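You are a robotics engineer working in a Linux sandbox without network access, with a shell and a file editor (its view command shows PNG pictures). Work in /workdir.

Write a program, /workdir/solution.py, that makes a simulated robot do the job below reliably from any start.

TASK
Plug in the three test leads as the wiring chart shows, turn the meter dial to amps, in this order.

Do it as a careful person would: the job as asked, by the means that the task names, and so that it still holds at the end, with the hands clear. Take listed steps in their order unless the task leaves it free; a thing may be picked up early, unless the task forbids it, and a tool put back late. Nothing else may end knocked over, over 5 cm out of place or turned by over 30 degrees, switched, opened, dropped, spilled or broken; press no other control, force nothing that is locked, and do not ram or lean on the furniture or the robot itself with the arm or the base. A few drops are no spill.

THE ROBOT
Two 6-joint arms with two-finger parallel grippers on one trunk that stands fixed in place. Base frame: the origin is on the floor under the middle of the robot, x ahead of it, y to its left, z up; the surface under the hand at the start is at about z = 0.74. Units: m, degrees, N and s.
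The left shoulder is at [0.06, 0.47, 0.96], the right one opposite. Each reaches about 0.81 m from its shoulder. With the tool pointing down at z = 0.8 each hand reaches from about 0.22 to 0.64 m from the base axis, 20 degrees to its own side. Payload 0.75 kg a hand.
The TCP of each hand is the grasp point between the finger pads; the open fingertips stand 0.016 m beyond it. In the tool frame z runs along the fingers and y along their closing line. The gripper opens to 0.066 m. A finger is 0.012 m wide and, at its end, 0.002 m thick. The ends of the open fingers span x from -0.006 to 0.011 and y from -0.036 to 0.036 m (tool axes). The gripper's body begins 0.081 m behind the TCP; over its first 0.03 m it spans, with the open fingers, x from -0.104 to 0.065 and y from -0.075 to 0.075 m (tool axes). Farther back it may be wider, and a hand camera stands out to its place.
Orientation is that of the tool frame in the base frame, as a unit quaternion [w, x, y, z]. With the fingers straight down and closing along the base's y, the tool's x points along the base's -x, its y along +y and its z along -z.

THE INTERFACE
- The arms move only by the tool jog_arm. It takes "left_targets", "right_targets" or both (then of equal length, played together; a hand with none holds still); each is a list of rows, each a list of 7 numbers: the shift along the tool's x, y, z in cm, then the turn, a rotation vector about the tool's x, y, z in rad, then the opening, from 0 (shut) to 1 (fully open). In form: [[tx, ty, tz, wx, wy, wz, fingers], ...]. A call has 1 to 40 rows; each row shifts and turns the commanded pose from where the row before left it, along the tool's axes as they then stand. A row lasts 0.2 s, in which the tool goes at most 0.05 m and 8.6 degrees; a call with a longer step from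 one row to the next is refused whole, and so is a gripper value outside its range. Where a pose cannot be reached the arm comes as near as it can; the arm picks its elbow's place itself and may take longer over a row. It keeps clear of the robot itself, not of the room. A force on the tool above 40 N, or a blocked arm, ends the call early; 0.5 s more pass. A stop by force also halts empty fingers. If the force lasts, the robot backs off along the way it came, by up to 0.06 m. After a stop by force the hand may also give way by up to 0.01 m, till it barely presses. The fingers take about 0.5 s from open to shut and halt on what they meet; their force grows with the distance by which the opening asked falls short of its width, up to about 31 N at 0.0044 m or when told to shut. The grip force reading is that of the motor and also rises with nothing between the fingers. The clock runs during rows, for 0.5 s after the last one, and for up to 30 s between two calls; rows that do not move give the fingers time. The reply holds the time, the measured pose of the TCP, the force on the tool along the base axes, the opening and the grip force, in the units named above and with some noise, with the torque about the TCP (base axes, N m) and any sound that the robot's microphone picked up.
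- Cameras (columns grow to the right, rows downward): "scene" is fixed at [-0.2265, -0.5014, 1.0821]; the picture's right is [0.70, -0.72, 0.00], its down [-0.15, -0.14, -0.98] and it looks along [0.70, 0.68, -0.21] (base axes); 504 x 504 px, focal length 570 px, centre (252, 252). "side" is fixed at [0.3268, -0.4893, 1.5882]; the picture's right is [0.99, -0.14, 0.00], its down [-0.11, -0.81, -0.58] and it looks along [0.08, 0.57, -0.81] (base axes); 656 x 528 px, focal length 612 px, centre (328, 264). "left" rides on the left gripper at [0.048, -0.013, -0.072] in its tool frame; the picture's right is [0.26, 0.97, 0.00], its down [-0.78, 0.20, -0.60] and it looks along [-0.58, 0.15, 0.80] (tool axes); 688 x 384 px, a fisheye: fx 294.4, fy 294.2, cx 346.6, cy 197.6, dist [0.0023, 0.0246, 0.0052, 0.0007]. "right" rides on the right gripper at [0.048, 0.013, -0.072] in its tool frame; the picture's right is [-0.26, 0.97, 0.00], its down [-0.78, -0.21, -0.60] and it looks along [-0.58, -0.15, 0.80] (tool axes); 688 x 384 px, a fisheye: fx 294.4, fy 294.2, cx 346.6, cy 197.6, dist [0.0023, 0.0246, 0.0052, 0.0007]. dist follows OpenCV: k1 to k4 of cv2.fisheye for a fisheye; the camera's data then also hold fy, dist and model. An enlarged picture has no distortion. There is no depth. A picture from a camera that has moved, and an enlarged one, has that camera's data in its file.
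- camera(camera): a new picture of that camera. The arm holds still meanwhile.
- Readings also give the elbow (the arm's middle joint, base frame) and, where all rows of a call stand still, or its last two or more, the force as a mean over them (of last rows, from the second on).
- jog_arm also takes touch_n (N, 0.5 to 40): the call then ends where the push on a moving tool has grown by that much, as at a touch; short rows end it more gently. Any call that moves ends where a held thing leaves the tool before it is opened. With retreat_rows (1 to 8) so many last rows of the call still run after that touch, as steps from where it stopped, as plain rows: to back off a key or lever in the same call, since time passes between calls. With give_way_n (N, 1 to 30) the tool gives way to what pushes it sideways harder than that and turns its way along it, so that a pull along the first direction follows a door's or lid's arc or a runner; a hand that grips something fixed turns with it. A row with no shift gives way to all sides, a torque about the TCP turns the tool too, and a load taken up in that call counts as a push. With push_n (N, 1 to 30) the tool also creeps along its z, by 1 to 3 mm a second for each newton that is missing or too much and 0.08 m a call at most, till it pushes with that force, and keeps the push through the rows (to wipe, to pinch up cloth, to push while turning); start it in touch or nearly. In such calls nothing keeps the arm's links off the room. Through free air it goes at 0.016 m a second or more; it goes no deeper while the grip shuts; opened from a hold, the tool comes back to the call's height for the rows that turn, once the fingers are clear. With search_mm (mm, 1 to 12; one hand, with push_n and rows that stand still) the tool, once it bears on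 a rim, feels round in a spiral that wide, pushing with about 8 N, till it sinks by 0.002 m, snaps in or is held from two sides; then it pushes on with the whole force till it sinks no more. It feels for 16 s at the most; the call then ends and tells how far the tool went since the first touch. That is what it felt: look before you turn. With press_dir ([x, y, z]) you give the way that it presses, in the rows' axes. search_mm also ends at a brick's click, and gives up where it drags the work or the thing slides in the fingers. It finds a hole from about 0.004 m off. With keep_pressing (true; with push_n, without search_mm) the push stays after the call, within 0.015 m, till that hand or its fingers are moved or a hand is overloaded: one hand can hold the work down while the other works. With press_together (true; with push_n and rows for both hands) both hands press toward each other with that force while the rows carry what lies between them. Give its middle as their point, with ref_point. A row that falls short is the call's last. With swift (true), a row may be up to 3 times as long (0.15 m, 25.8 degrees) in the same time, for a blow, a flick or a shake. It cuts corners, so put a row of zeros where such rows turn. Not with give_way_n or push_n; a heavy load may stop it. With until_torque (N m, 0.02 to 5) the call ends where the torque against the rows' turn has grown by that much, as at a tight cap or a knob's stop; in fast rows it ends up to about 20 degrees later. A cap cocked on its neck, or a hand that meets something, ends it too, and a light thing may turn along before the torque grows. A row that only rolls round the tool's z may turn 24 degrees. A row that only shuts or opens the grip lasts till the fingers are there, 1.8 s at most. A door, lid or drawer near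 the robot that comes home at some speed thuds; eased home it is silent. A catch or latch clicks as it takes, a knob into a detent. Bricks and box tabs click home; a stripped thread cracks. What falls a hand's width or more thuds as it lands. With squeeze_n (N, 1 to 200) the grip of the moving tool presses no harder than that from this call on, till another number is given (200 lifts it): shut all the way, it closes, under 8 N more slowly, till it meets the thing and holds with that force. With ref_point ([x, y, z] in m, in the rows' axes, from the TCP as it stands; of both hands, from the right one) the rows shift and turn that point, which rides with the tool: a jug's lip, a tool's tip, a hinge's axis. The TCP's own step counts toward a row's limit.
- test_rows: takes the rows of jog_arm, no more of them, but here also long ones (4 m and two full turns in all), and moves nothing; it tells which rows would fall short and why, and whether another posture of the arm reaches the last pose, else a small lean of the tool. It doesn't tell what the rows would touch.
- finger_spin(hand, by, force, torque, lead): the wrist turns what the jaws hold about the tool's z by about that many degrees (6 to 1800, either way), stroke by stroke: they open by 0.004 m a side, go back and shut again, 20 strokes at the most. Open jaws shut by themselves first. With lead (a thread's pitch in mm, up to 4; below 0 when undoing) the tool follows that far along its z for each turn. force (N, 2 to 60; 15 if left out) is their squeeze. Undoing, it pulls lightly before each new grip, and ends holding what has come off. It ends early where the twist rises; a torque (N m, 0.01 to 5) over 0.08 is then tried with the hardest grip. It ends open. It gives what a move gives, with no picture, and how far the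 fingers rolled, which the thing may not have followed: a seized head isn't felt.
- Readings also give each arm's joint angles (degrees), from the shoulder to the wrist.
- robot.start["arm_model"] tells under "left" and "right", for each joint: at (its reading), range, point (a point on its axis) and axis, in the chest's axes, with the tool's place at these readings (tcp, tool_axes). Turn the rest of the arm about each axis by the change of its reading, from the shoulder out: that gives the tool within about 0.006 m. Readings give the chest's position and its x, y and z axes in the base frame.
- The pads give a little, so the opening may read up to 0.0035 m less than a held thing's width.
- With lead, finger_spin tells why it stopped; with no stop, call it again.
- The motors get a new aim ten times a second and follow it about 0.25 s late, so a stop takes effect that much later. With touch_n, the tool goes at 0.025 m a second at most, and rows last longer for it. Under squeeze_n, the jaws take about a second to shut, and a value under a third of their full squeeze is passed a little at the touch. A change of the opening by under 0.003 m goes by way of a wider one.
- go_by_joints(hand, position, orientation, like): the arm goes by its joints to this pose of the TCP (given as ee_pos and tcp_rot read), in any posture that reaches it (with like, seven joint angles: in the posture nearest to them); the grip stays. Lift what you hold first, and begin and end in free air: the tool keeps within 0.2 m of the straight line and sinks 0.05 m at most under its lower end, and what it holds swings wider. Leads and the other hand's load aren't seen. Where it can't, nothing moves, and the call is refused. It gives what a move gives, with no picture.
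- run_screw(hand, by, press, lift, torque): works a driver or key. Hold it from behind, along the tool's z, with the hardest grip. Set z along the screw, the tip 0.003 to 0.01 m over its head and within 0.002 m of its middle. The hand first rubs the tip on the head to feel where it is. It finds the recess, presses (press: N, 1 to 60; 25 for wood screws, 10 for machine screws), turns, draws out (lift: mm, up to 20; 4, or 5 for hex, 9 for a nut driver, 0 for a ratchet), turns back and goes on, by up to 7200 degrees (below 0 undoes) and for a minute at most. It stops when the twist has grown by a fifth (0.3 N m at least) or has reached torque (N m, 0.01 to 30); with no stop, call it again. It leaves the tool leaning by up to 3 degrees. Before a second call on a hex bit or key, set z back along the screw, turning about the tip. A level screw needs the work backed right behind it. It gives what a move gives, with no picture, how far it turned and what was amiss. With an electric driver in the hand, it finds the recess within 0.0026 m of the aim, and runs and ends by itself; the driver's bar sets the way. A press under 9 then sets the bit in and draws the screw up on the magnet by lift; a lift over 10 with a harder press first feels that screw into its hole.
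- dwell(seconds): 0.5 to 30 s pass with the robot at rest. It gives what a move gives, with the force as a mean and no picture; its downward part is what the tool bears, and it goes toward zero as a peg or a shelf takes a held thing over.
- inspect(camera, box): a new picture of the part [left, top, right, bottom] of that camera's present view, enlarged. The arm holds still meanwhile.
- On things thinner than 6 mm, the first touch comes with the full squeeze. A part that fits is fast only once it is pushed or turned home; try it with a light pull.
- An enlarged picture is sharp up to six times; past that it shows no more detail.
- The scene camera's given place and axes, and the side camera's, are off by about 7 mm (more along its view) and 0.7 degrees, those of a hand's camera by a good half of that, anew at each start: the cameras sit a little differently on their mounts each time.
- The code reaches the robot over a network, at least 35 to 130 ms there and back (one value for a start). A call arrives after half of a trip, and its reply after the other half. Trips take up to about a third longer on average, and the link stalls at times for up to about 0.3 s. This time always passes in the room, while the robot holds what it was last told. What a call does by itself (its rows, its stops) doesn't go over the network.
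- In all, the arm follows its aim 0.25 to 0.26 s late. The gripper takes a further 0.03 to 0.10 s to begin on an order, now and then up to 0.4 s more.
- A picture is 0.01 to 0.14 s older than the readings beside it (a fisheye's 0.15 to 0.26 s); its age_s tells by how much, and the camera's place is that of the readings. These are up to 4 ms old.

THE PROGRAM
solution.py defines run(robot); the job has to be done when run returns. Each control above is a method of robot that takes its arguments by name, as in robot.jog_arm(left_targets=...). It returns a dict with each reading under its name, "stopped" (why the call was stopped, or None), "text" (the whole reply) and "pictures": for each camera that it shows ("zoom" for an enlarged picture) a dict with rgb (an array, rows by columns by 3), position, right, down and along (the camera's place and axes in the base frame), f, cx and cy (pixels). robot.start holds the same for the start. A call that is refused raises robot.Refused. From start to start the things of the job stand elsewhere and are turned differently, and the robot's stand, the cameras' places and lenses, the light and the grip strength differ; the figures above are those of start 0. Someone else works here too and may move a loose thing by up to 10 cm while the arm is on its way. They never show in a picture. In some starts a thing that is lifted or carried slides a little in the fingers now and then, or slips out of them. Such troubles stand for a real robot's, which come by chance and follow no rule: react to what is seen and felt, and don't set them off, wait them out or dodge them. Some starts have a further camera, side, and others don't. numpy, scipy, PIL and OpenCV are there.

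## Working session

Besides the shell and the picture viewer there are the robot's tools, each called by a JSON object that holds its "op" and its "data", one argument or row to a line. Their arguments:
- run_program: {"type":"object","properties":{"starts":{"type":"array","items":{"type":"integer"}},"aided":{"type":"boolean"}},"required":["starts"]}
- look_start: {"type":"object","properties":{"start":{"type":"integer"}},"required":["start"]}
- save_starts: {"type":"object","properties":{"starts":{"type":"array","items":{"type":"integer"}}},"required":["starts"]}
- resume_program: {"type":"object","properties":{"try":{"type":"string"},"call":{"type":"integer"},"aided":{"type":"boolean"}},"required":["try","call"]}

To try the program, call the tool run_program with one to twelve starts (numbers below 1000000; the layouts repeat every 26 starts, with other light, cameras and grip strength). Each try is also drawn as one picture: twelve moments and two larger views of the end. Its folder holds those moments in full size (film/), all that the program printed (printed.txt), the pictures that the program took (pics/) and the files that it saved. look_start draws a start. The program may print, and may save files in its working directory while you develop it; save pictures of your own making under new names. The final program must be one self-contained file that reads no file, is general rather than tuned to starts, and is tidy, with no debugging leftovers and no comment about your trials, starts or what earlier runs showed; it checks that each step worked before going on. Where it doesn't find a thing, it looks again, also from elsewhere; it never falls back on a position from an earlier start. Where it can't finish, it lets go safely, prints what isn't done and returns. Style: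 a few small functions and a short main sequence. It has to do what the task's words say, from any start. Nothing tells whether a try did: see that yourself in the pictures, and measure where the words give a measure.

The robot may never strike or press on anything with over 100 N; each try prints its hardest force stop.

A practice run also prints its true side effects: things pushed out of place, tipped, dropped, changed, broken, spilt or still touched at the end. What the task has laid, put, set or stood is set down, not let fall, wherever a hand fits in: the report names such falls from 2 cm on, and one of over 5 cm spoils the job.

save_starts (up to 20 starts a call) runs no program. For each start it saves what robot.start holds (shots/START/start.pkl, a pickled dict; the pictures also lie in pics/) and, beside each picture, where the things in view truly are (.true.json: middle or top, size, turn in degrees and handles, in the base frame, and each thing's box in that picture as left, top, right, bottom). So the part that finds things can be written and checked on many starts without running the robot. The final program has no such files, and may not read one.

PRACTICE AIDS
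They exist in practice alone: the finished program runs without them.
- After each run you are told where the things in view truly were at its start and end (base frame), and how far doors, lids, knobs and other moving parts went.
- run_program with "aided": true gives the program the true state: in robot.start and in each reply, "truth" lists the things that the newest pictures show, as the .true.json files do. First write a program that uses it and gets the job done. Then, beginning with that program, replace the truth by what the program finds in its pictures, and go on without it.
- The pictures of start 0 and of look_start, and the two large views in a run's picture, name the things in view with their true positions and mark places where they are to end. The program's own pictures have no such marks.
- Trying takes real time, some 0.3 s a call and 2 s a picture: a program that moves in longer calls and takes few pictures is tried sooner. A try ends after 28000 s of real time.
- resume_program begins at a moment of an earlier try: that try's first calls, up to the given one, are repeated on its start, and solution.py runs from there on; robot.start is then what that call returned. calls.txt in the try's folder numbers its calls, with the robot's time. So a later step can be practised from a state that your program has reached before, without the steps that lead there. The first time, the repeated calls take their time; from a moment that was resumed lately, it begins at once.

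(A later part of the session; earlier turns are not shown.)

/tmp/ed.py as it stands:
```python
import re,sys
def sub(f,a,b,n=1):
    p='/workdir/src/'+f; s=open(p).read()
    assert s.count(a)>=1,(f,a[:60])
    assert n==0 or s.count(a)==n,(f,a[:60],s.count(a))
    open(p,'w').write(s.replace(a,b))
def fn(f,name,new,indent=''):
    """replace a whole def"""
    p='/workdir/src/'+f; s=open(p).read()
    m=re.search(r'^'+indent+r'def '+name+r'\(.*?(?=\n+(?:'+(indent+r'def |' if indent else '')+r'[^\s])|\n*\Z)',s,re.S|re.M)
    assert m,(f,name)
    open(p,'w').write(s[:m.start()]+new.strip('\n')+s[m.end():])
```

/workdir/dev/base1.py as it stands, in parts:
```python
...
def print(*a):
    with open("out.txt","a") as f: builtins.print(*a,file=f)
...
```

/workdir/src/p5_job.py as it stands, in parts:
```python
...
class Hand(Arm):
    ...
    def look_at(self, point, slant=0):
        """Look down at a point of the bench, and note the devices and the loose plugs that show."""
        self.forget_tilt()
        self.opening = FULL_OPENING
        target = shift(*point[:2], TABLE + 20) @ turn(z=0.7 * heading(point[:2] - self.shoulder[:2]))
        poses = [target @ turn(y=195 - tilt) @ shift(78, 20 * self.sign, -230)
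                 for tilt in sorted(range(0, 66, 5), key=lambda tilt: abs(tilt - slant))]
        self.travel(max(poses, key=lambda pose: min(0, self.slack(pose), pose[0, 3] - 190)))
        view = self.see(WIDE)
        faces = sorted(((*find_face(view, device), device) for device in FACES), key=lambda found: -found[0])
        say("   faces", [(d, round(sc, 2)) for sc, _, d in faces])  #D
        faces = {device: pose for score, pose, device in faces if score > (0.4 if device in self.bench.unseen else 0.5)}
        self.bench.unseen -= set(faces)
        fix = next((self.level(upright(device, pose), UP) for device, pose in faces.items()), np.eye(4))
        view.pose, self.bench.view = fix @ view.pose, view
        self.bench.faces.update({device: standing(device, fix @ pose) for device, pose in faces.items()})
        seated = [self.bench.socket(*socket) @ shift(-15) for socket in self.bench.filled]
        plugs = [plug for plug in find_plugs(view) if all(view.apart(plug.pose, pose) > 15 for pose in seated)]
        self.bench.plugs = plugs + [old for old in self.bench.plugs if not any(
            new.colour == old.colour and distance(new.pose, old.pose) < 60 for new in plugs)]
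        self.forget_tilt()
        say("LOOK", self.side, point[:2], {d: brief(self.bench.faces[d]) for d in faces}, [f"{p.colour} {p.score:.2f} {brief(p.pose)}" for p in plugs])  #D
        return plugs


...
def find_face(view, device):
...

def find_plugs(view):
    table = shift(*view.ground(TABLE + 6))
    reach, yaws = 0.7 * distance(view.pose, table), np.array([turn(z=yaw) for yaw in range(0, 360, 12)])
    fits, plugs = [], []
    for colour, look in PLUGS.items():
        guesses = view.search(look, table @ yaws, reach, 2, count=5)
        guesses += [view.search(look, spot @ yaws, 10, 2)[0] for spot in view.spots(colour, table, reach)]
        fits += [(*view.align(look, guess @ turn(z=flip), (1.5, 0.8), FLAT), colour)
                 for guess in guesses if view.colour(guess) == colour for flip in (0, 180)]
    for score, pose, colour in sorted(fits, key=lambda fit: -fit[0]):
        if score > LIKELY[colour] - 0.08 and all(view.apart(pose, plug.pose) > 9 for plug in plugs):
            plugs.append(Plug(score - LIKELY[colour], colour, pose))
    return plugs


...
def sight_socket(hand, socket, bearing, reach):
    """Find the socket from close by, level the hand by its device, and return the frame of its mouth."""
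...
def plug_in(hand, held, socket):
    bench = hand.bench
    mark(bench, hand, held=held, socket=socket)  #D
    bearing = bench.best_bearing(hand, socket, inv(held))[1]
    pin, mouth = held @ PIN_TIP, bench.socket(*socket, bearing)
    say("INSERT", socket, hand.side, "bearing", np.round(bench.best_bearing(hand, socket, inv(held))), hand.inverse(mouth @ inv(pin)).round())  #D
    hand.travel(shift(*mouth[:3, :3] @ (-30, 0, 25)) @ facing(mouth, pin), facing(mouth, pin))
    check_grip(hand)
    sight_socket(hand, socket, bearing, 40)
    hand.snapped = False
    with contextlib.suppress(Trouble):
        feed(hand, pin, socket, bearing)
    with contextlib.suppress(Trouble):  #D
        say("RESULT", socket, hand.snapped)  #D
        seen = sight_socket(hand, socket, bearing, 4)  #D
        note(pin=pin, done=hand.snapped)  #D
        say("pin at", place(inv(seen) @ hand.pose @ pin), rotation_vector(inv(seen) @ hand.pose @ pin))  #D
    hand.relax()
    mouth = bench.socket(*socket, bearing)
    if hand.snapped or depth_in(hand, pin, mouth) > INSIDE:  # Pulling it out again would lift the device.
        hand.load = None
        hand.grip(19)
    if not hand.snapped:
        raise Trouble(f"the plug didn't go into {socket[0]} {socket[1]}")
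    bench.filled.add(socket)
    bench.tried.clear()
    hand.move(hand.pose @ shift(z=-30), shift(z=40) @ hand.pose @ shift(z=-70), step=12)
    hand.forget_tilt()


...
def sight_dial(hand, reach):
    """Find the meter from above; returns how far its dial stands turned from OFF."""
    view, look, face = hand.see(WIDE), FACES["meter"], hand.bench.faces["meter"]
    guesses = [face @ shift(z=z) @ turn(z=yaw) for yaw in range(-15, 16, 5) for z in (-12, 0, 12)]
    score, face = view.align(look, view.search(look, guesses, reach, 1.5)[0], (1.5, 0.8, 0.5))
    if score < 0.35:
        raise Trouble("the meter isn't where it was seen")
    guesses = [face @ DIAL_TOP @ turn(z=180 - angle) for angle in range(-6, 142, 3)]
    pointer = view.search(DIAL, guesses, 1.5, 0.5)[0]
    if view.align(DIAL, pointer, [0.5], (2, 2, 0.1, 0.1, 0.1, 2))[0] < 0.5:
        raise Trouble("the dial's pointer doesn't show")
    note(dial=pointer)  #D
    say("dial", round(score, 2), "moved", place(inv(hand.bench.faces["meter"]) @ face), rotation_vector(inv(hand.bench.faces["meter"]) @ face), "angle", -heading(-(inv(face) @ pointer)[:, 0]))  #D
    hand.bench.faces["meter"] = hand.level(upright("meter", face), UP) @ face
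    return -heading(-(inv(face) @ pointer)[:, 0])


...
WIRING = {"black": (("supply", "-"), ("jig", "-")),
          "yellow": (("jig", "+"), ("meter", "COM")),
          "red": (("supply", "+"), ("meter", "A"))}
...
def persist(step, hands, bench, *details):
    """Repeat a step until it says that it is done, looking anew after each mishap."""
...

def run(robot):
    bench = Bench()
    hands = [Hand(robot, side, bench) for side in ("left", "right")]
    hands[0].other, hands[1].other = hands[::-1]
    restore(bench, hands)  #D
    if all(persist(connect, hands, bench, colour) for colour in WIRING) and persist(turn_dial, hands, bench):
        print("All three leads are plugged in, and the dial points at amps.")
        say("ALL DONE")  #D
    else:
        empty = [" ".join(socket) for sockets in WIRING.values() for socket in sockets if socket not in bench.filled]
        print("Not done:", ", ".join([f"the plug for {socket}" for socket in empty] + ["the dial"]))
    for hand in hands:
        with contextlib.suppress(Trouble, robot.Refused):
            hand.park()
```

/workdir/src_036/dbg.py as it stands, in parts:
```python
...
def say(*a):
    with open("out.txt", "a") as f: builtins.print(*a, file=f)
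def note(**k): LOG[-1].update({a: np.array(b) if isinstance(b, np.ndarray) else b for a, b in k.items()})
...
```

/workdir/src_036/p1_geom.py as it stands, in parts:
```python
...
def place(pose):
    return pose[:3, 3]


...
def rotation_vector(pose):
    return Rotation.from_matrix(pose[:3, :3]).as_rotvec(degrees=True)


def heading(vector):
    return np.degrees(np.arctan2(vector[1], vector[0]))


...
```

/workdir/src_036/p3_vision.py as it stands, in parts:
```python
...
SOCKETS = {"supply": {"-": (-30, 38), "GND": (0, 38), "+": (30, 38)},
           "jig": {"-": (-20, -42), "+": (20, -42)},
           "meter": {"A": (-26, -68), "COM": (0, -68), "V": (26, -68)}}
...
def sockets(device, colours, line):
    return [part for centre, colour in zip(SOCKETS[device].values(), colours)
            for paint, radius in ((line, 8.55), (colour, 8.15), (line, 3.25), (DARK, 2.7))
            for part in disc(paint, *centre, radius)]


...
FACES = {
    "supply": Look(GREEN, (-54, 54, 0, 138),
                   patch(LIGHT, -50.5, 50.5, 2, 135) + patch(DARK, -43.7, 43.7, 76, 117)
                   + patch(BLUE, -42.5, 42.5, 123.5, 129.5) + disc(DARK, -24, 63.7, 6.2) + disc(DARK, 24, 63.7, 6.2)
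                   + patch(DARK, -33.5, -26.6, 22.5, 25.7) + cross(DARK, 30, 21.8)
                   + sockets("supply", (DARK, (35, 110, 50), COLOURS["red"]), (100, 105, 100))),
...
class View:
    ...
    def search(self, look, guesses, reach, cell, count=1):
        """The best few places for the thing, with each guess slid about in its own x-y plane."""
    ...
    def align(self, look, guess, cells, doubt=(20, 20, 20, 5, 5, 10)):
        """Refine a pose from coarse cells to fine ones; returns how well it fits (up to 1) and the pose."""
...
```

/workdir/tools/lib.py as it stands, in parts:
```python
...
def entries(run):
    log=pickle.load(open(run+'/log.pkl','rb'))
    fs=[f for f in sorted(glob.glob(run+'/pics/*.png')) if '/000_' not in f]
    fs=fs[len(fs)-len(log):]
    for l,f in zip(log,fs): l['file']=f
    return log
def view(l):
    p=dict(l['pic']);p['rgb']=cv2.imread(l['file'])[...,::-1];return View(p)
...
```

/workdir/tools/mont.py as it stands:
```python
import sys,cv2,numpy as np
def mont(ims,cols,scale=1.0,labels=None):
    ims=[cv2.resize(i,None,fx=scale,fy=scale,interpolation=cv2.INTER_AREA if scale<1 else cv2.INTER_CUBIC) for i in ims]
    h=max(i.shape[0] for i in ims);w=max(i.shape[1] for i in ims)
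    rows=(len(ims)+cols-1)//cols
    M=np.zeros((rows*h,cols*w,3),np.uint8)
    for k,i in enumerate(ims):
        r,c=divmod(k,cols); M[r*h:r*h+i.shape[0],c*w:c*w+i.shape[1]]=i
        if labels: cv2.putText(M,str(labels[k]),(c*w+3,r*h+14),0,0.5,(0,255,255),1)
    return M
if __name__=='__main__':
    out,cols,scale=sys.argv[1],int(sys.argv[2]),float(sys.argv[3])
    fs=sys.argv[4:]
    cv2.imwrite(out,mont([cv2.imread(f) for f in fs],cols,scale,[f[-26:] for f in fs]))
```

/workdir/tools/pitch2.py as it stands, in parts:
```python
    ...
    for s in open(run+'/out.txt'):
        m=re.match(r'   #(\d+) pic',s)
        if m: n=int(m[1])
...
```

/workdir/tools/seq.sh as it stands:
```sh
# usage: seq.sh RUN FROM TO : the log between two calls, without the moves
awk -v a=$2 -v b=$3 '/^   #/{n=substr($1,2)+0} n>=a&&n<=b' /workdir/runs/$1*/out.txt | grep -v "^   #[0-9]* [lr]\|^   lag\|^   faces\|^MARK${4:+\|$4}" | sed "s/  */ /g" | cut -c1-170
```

```bash
cd /workdir && cat > tools/push2.py <<'E'
import re,sys,glob
dev=sys.argv[1]
for run in sorted(sum([glob.glob('runs/'+a+'*') for a in sys.argv[2:]],[])):
    on=False
    for s in open(run+'/out.txt'):
        if s.startswith('in hand'): p=re.search(r'pitch (\S+)',s); p=p[1] if p else '?'
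        if s.startswith('INSERT'): on=dev in s; row=[]; hd=re.sub(r'[ .]+',' ',s[s.index('bearing')+8:].strip()); c=None
        if not on: continue
        m=re.match(r'  (push \d+|step) \[ *(\S+) +(\S+) +(\S+) *\]',s)
        if m and m[1]=='step':
            if float(m[2])<0.3: c='(%s %s)'%(m[3],m[4])
        elif m and m[1] in('push 3','push 7','push 11') or m and int(m[1][5:])>13: row.append('%s:%.0f/%.0f/%.0f'%(m[1][5:],*map(float,m.groups()[1:])))
        if s.startswith('touch'): row=[]
        if s.startswith(('REGRIP','RESULT')): print(run[-2:],hd,'p',p,c,' '.join(row),s[:3]); on=False
E
python3 tools/push2.py supply 036 037
```

```text
79 [11 80 ] [ 50 29 118 -63 44 -67 ] p -0.8 (-0.7 -1.) 3:2/1/-5 7:4/1/-5 11:4/0/-5 14:8/1/-8 16:8/-1/-10 18:8/-1/-10 20:8/-1/-10 22:11/5/-10 24:11/6/-10 REG
79 [12 80 ] [ 49 28 121 -71 41 -63 ] p 0.0 (1.5 -1.1) 3:11/-1/0 7:11/-1/0 11:12/-1/0 15:16/-2/-1 RES
79 [10 90 ] [ 50 30 114 -63 36 -65 ] p 0.2 (0.5 0.6) 3:4/-1/-1 7:5/-1/-1 11:8/-1/-0 15:10/-1/-0 17:14/-2/-1 19:16/-2/-0 RES
81 [ 8 70 ] [ 44 37 102 -66 41 -94 ] p -2.2 (-0.1 0.) 3:1/-0/-0 7:1/-0/-0 11:8/1/1 15:14/1/0 RES
81 [11 70 ] [ 52 43 92 -64 48 -92 ] p -0.0 (-0.7 -0.4) 3:4/-1/-1 7:5/-1/-1 11:8/-0/-1 15:9/-1/-2 17:11/-0/-3 19:14/0/-3 RES
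82 [12 80 ] [ 38 43 90 -58 45 -88 ] p 0.8 (-1. -0.5) 3:1/-0/0 7:7/1/1 11:12/0/1 RES
82 [12 90 ] [ 41 46 81 -52 41 -87 ] p -1.1 (0.9 -0.6) 3:1/-0/-1 7:2/-0/-2 11:5/0/-2 14:10/-0/-2 16:11/-0/-2 18:12/-0/-2 20:14/-0/-1 22:16/-0/-1 RES
83 [ 6 60 ] [ 46 40 102 -87 36 -97 ] p -0.0 (-0.3 0.1) 3:1/-0/0 7:1/-0/0 11:6/-0/2 14:11/0/2 16:14/0/2 18:16/0/2 RES
83 [ 6 60 ] [ 53 42 96 -78 40 -102 ] p 0.3 (-1.3 0.5) 3:10/0/1 7:12/0/1 RES
84 [15 90 ] [ 50 47 81 -53 47 -79 ] p -0.0 (-0.3 0.7) 3:9/-0/-1 7:10/-0/-1 11:13/-0/-0 RES
84 [ 13 100 ] [ 51 52 71 -52 43 -76 ] p 0.2 (1.1 0.3) 3:9/-0/0 7:10/-0/0 11:12/-1/0 15:15/0/0 RES
86 [10 60 ] [ 38 40 102 -74 49 -91 ] p 0.5 (-0.6 0.3) 3:11/1/-2 7:12/2/-2 11:12/2/-2 15:15/3/-2 RES
86 [10 70 ] [ 41 42 92 -59 47 -98 ] p -0.6 (-0.4 -1.6) 3:10/1/-0 7:11/1/-0 11:12/1/-0 15:15/2/-0 RES
89 [ 8 90 ] [ 52 34 105 -55 37 -75 ] p -0.1 (0.6 0.6) 3:6/-2/1 7:7/-2/1 11:8/-2/0 15:9/-4/-2 17:10/-1/-0 19:10/-1/-0 21:18/-1/2 RES
89 [10 90 ] [ 57 41 93 -58 45 -70 ] p 0.2 (-0.5 0.) 3:4/-2/0 7:8/-2/0 11:9/-2/1 15:10/-4/-2 17:11/-2/-1 19:16/-2/1 RES
90 [11 80 ] [ 49 31 112 -62 42 -74 ] p -0.6 (0.5 0.7) 3:5/-1/-0 7:7/-2/-0 11:9/-2/-0 15:10/-2/-2 17:11/-1/-2 19:13/-1/-1 21:13/-1/-1 23:14/-2/-2 REG
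90 [12 80 ] [ 54 38 100 -57 48 -78 ] p -0.4 (-0.1 -0.8) 3:5/-2/0 7:9/-2/0 11:13/-2/0 RES
92 [ 8 60 ] [ 40 30 123 -88 42 -79 ] p 0.0 (0.8 0.1) 3:-1/0/0 7:2/1/2 11:7/1/3 15:12/1/2 RES
92 [10 60 ] [ 47 34 113 -73 48 -88 ] p -1.4 (1. 0.1) 3:10/-0/1 7:11/-0/1 11:13/-0/1 RES
94 [10 80 ] [ 48 39 99 -67 39 -82 ] p 1.7 (-0.7 -0.6) 3:0/-1/-0 7:3/-0/0 11:6/-0/1 14:8/-0/0 16:11/-2/-0 18:13/-2/-0 RES
94 [11 90 ] [ 50 42 91 -62 37 -78 ] p 1.1 (-1.2 -0.3) 3:2/-1/1 7:5/-1/1 11:8/-1/1 15:10/-2/1 17:13/-2/1 19:15/-2/1 RES
95 [13 90 ] [ 46 44 88 -62 41 -75 ] p -0.1 (0.1 -0.9) 3:4/0/-1 7:5/0/-2 11:9/1/-1 15:14/1/-1 RES
96 [11 90 ] [ 40 42 91 -59 36 -81 ] p -0.0 (-0.8 -0.4) 3:2/-0/-2 7:4/-1/-2 11:4/-1/-2 14:8/-1/-2 16:12/-2/-1 18:12/-2/-1 20:11/-3/-4 22:10/-3/-4 24:14/0/-2 RES
96 [13 90 ] [ 45 48 79 -53 41 -89 ] p -0.0 (-1.5 0.6) 3:5/-1/-1 7:8/-2/-1 11:11/-2/-1 15:13/-3/-1 RES
79 [11 80 ] [ 50 29 118 -63 44 -67 ] p -1.7 (0.4 -0.4) 3:4/-0/-3 7:4/-0/-3 11:6/-0/-3 14:8/-0/-3 16:8/-0/-3 18:9/-2/-4 20:9/-0/-4 22:10/0/-3 24:11/-2/-4 REG
79 [12 90 ] [ 53 32 111 -66 41 -58 ] p 0.0 (0.1 0.2) 3:6/-1/-1 7:8/-1/-0 11:10/-1/-0 15:15/-2/-0 17:17/-2/-1 RES
```

```bash
cd /workdir && cat > tools/occ.py <<'E'
from lib import *
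import re
R=collections.defaultdict(list)
for run in sorted(sum([glob.glob('runs/'+a+'*') for a in sys.argv[1:]],[])):
    E={l['n']:l for l in entries(run)};filled=set()
    for s in open(run+'/out.txt'):
        m=re.match(r'   #(\d+) pic',s)
        if m: n=int(m[1])
        if s.startswith('RESULT') and 'True' in s: filled.add(eval(s[7:s.index(')')+1]))
        if s.startswith(('LOOK','dial')):
            v=view(E[n]);v.pose=E[n]['pose']
            for d in FACES:
                if "'%s'"%d in s or s[0]=='d' and d=='meter':
                    sc,F=find_face(v,d)
                    if sc<.5: continue
                    for name,(x,y) in SOCKETS[d].items():
                        if name in('GND','V'): continue
                        look=FACES[d]._replace(window=(x-6,x+6,y-6,y+6))
                        R[d,name,(d,name) in filled].append(v.align(look,F,[.5],(1,1,.1,.1,.1,.1))[0])
for k in sorted(R): print(k,len(R[k]),np.percentile(R[k],(0,10,50,90,100)).round(2).tolist())
E
time python3 tools/occ.py 036
```

```text
('jig', '+', False) 41 [0.0, 0.73, 0.79, 0.87, 0.9]
('jig', '+', True) 4 [0.05, 0.08, 0.17, 0.29, 0.33]
('jig', '-', False) 30 [0.03, 0.1, 0.86, 0.89, 0.91]
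('jig', '-', True) 15 [0.06, 0.07, 0.11, 0.17, 0.17]
('meter', 'A', False) 29 [0.11, 0.78, 0.81, 0.87, 0.89]
('meter', 'A', True) 36 [0.01, 0.02, 0.04, 0.07, 0.13]
('meter', 'COM', False) 28 [0.03, 0.75, 0.87, 0.89, 0.89]
('meter', 'COM', True) 37 [0.01, 0.01, 0.04, 0.07, 0.1]
('supply', '+', False) 61 [0.66, 0.72, 0.74, 0.78, 0.81]
('supply', '+', True) 1 [0.27, 0.27, 0.27, 0.27, 0.27]
('supply', '-', False) 44 [0.01, 0.4, 0.62, 0.7, 0.73]
('supply', '-', True) 18 [0.08, 0.15, 0.21, 0.29, 0.3]
real	1m53.526s
user	1m53.493s
sys	0m1.091s
```

```bash
cd /workdir && cat > /tmp/e8.py <<'E'
from ed import *
f='p5_job.py'
sub(f,'''        self.bench.unseen -= set(faces)
''','''        self.bench.unseen -= set(faces)
        self.bench.filled -= {(device, name) for device, name in self.bench.filled
                              if device in faces and hole_shows(view, faces[device], device, name)}
''')
sub(f,'''def find_plugs(view):''','''def hole_shows(view, face, device, name):
    x, y = SOCKETS[device][name]
    look = FACES[device]._replace(window=(x - 6, x + 6, y - 6, y + 6))
    say("   hole", device, name, view.align(look, face, [0.5], (1, 1, 0.1, 0.1, 0.1, 0.1))[0])  #D
    return view.align(look, face, [0.5], (1, 1, 0.1, 0.1, 0.1, 0.1))[0] > 0.55


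def find_plugs(view):''')
sub(f,'''    with contextlib.suppress(Trouble):  #D
        say("RESULT", socket, hand.snapped)  #D
        seen = sight_socket(hand, socket, bearing, 4)  #D
        note(pin=pin, done=hand.snapped)  #D
        say("pin at", place(inv(seen) @ hand.pose @ pin), rotation_vector(inv(seen) @ hand.pose @ pin))  #D
''','''    say("RESULT", socket, hand.snapped)  #D
''')
sub(f,'''def run(robot):''','''def wire_up(hands, bench):
    """Look at all devices anew, and plug in whichever lead isn't in its sockets."""
    bench.unseen = set(FACES)
    return all(persist(connect, hands, bench, colour) for colour in WIRING)


def run(robot):''')
sub(f,'''    if all(persist(connect, hands, bench, colour) for colour in WIRING) and persist(turn_dial, hands, bench):''',
'''    wired = wire_up(hands, bench) and wire_up(hands, bench)  # The second round checks the first.
    if wired and persist(turn_dial, hands, bench):''')
sub(f,'''"angle", -heading(-(inv(face) @ pointer)[:, 0]))''','''"angle", round(-heading(-(inv(face) @ pointer)[:, 0])))''')
sub('dbg.py','> 950','> 1300')
E
cd /tmp && python3 e8.py; cd /workdir; sh tools/build.sh; grep -c "" /dev/null; grep -H "left the tool\|thud" runs/0[23]*/out.txt | cut -c1-200 | head -20; sh tools/seq.sh 036_start79 225 242 "step"
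```

```text
0
runs/024_start15/out.txt:EVENT #256 stopped in row 16 (right hand): the held thing left the tool; the commanded pose is now the measured one ['heard: click']
runs/030_start1/out.txt:EVENT #280 stopped in row 15 (right hand): the held thing left the tool; the commanded pose is now the measured one ['heard: click']
runs/030_start2/out.txt:EVENT #232  ['heard: pop, thud, thud, thud']
runs/030_start3/out.txt:EVENT #293 stopped in row 10 (right hand): the held thing left the tool; the commanded pose is now the measured one []
runs/031_start14/out.txt:EVENT #355 stopped in row 8 (right hand): the held thing left the tool; the commanded pose is now the measured one []
runs/031_start5/out.txt:EVENT #21 stopped in row 1 (left hand): the held thing left the tool; the commanded pose is now the measured one []
runs/031_start9/out.txt:EVENT #22 stopped in row 1 (left hand): the held thing left the tool; the commanded pose is now the measured one []
runs/031_start9/out.txt:EVENT #45 stopped in row 1 (left hand): the held thing left the tool; the commanded pose is now the measured one []
runs/034_start33/out.txt:EVENT #23 stopped in row 1 (left hand): the held thing left the tool; the commanded pose is now the measured one []
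runs/034_start35/out.txt:EVENT #21 stopped in row 1 (left hand): the held thing left the tool; the commanded pose is now the measured one []
runs/034_start51/out.txt:EVENT #178 stopped in row 3 (right hand): the held thing left the tool; the commanded pose is now the measured one []
runs/034_start51/out.txt:EVENT #391 stopped in row 1 (left hand): the held thing left the tool; the commanded pose is now the measured one []
 down [29.3 -1.1 0.1] [ 2 1 -1] s [ 1 1 -1] F [ 4 0 -1]
 down [ 4.8 -0.5 -0.7] [1 0 0] s [ 2 1 -1] F [ 4 1 -4]
width 0.0
TROUBLE #240 the plug isn't in the fingers
```

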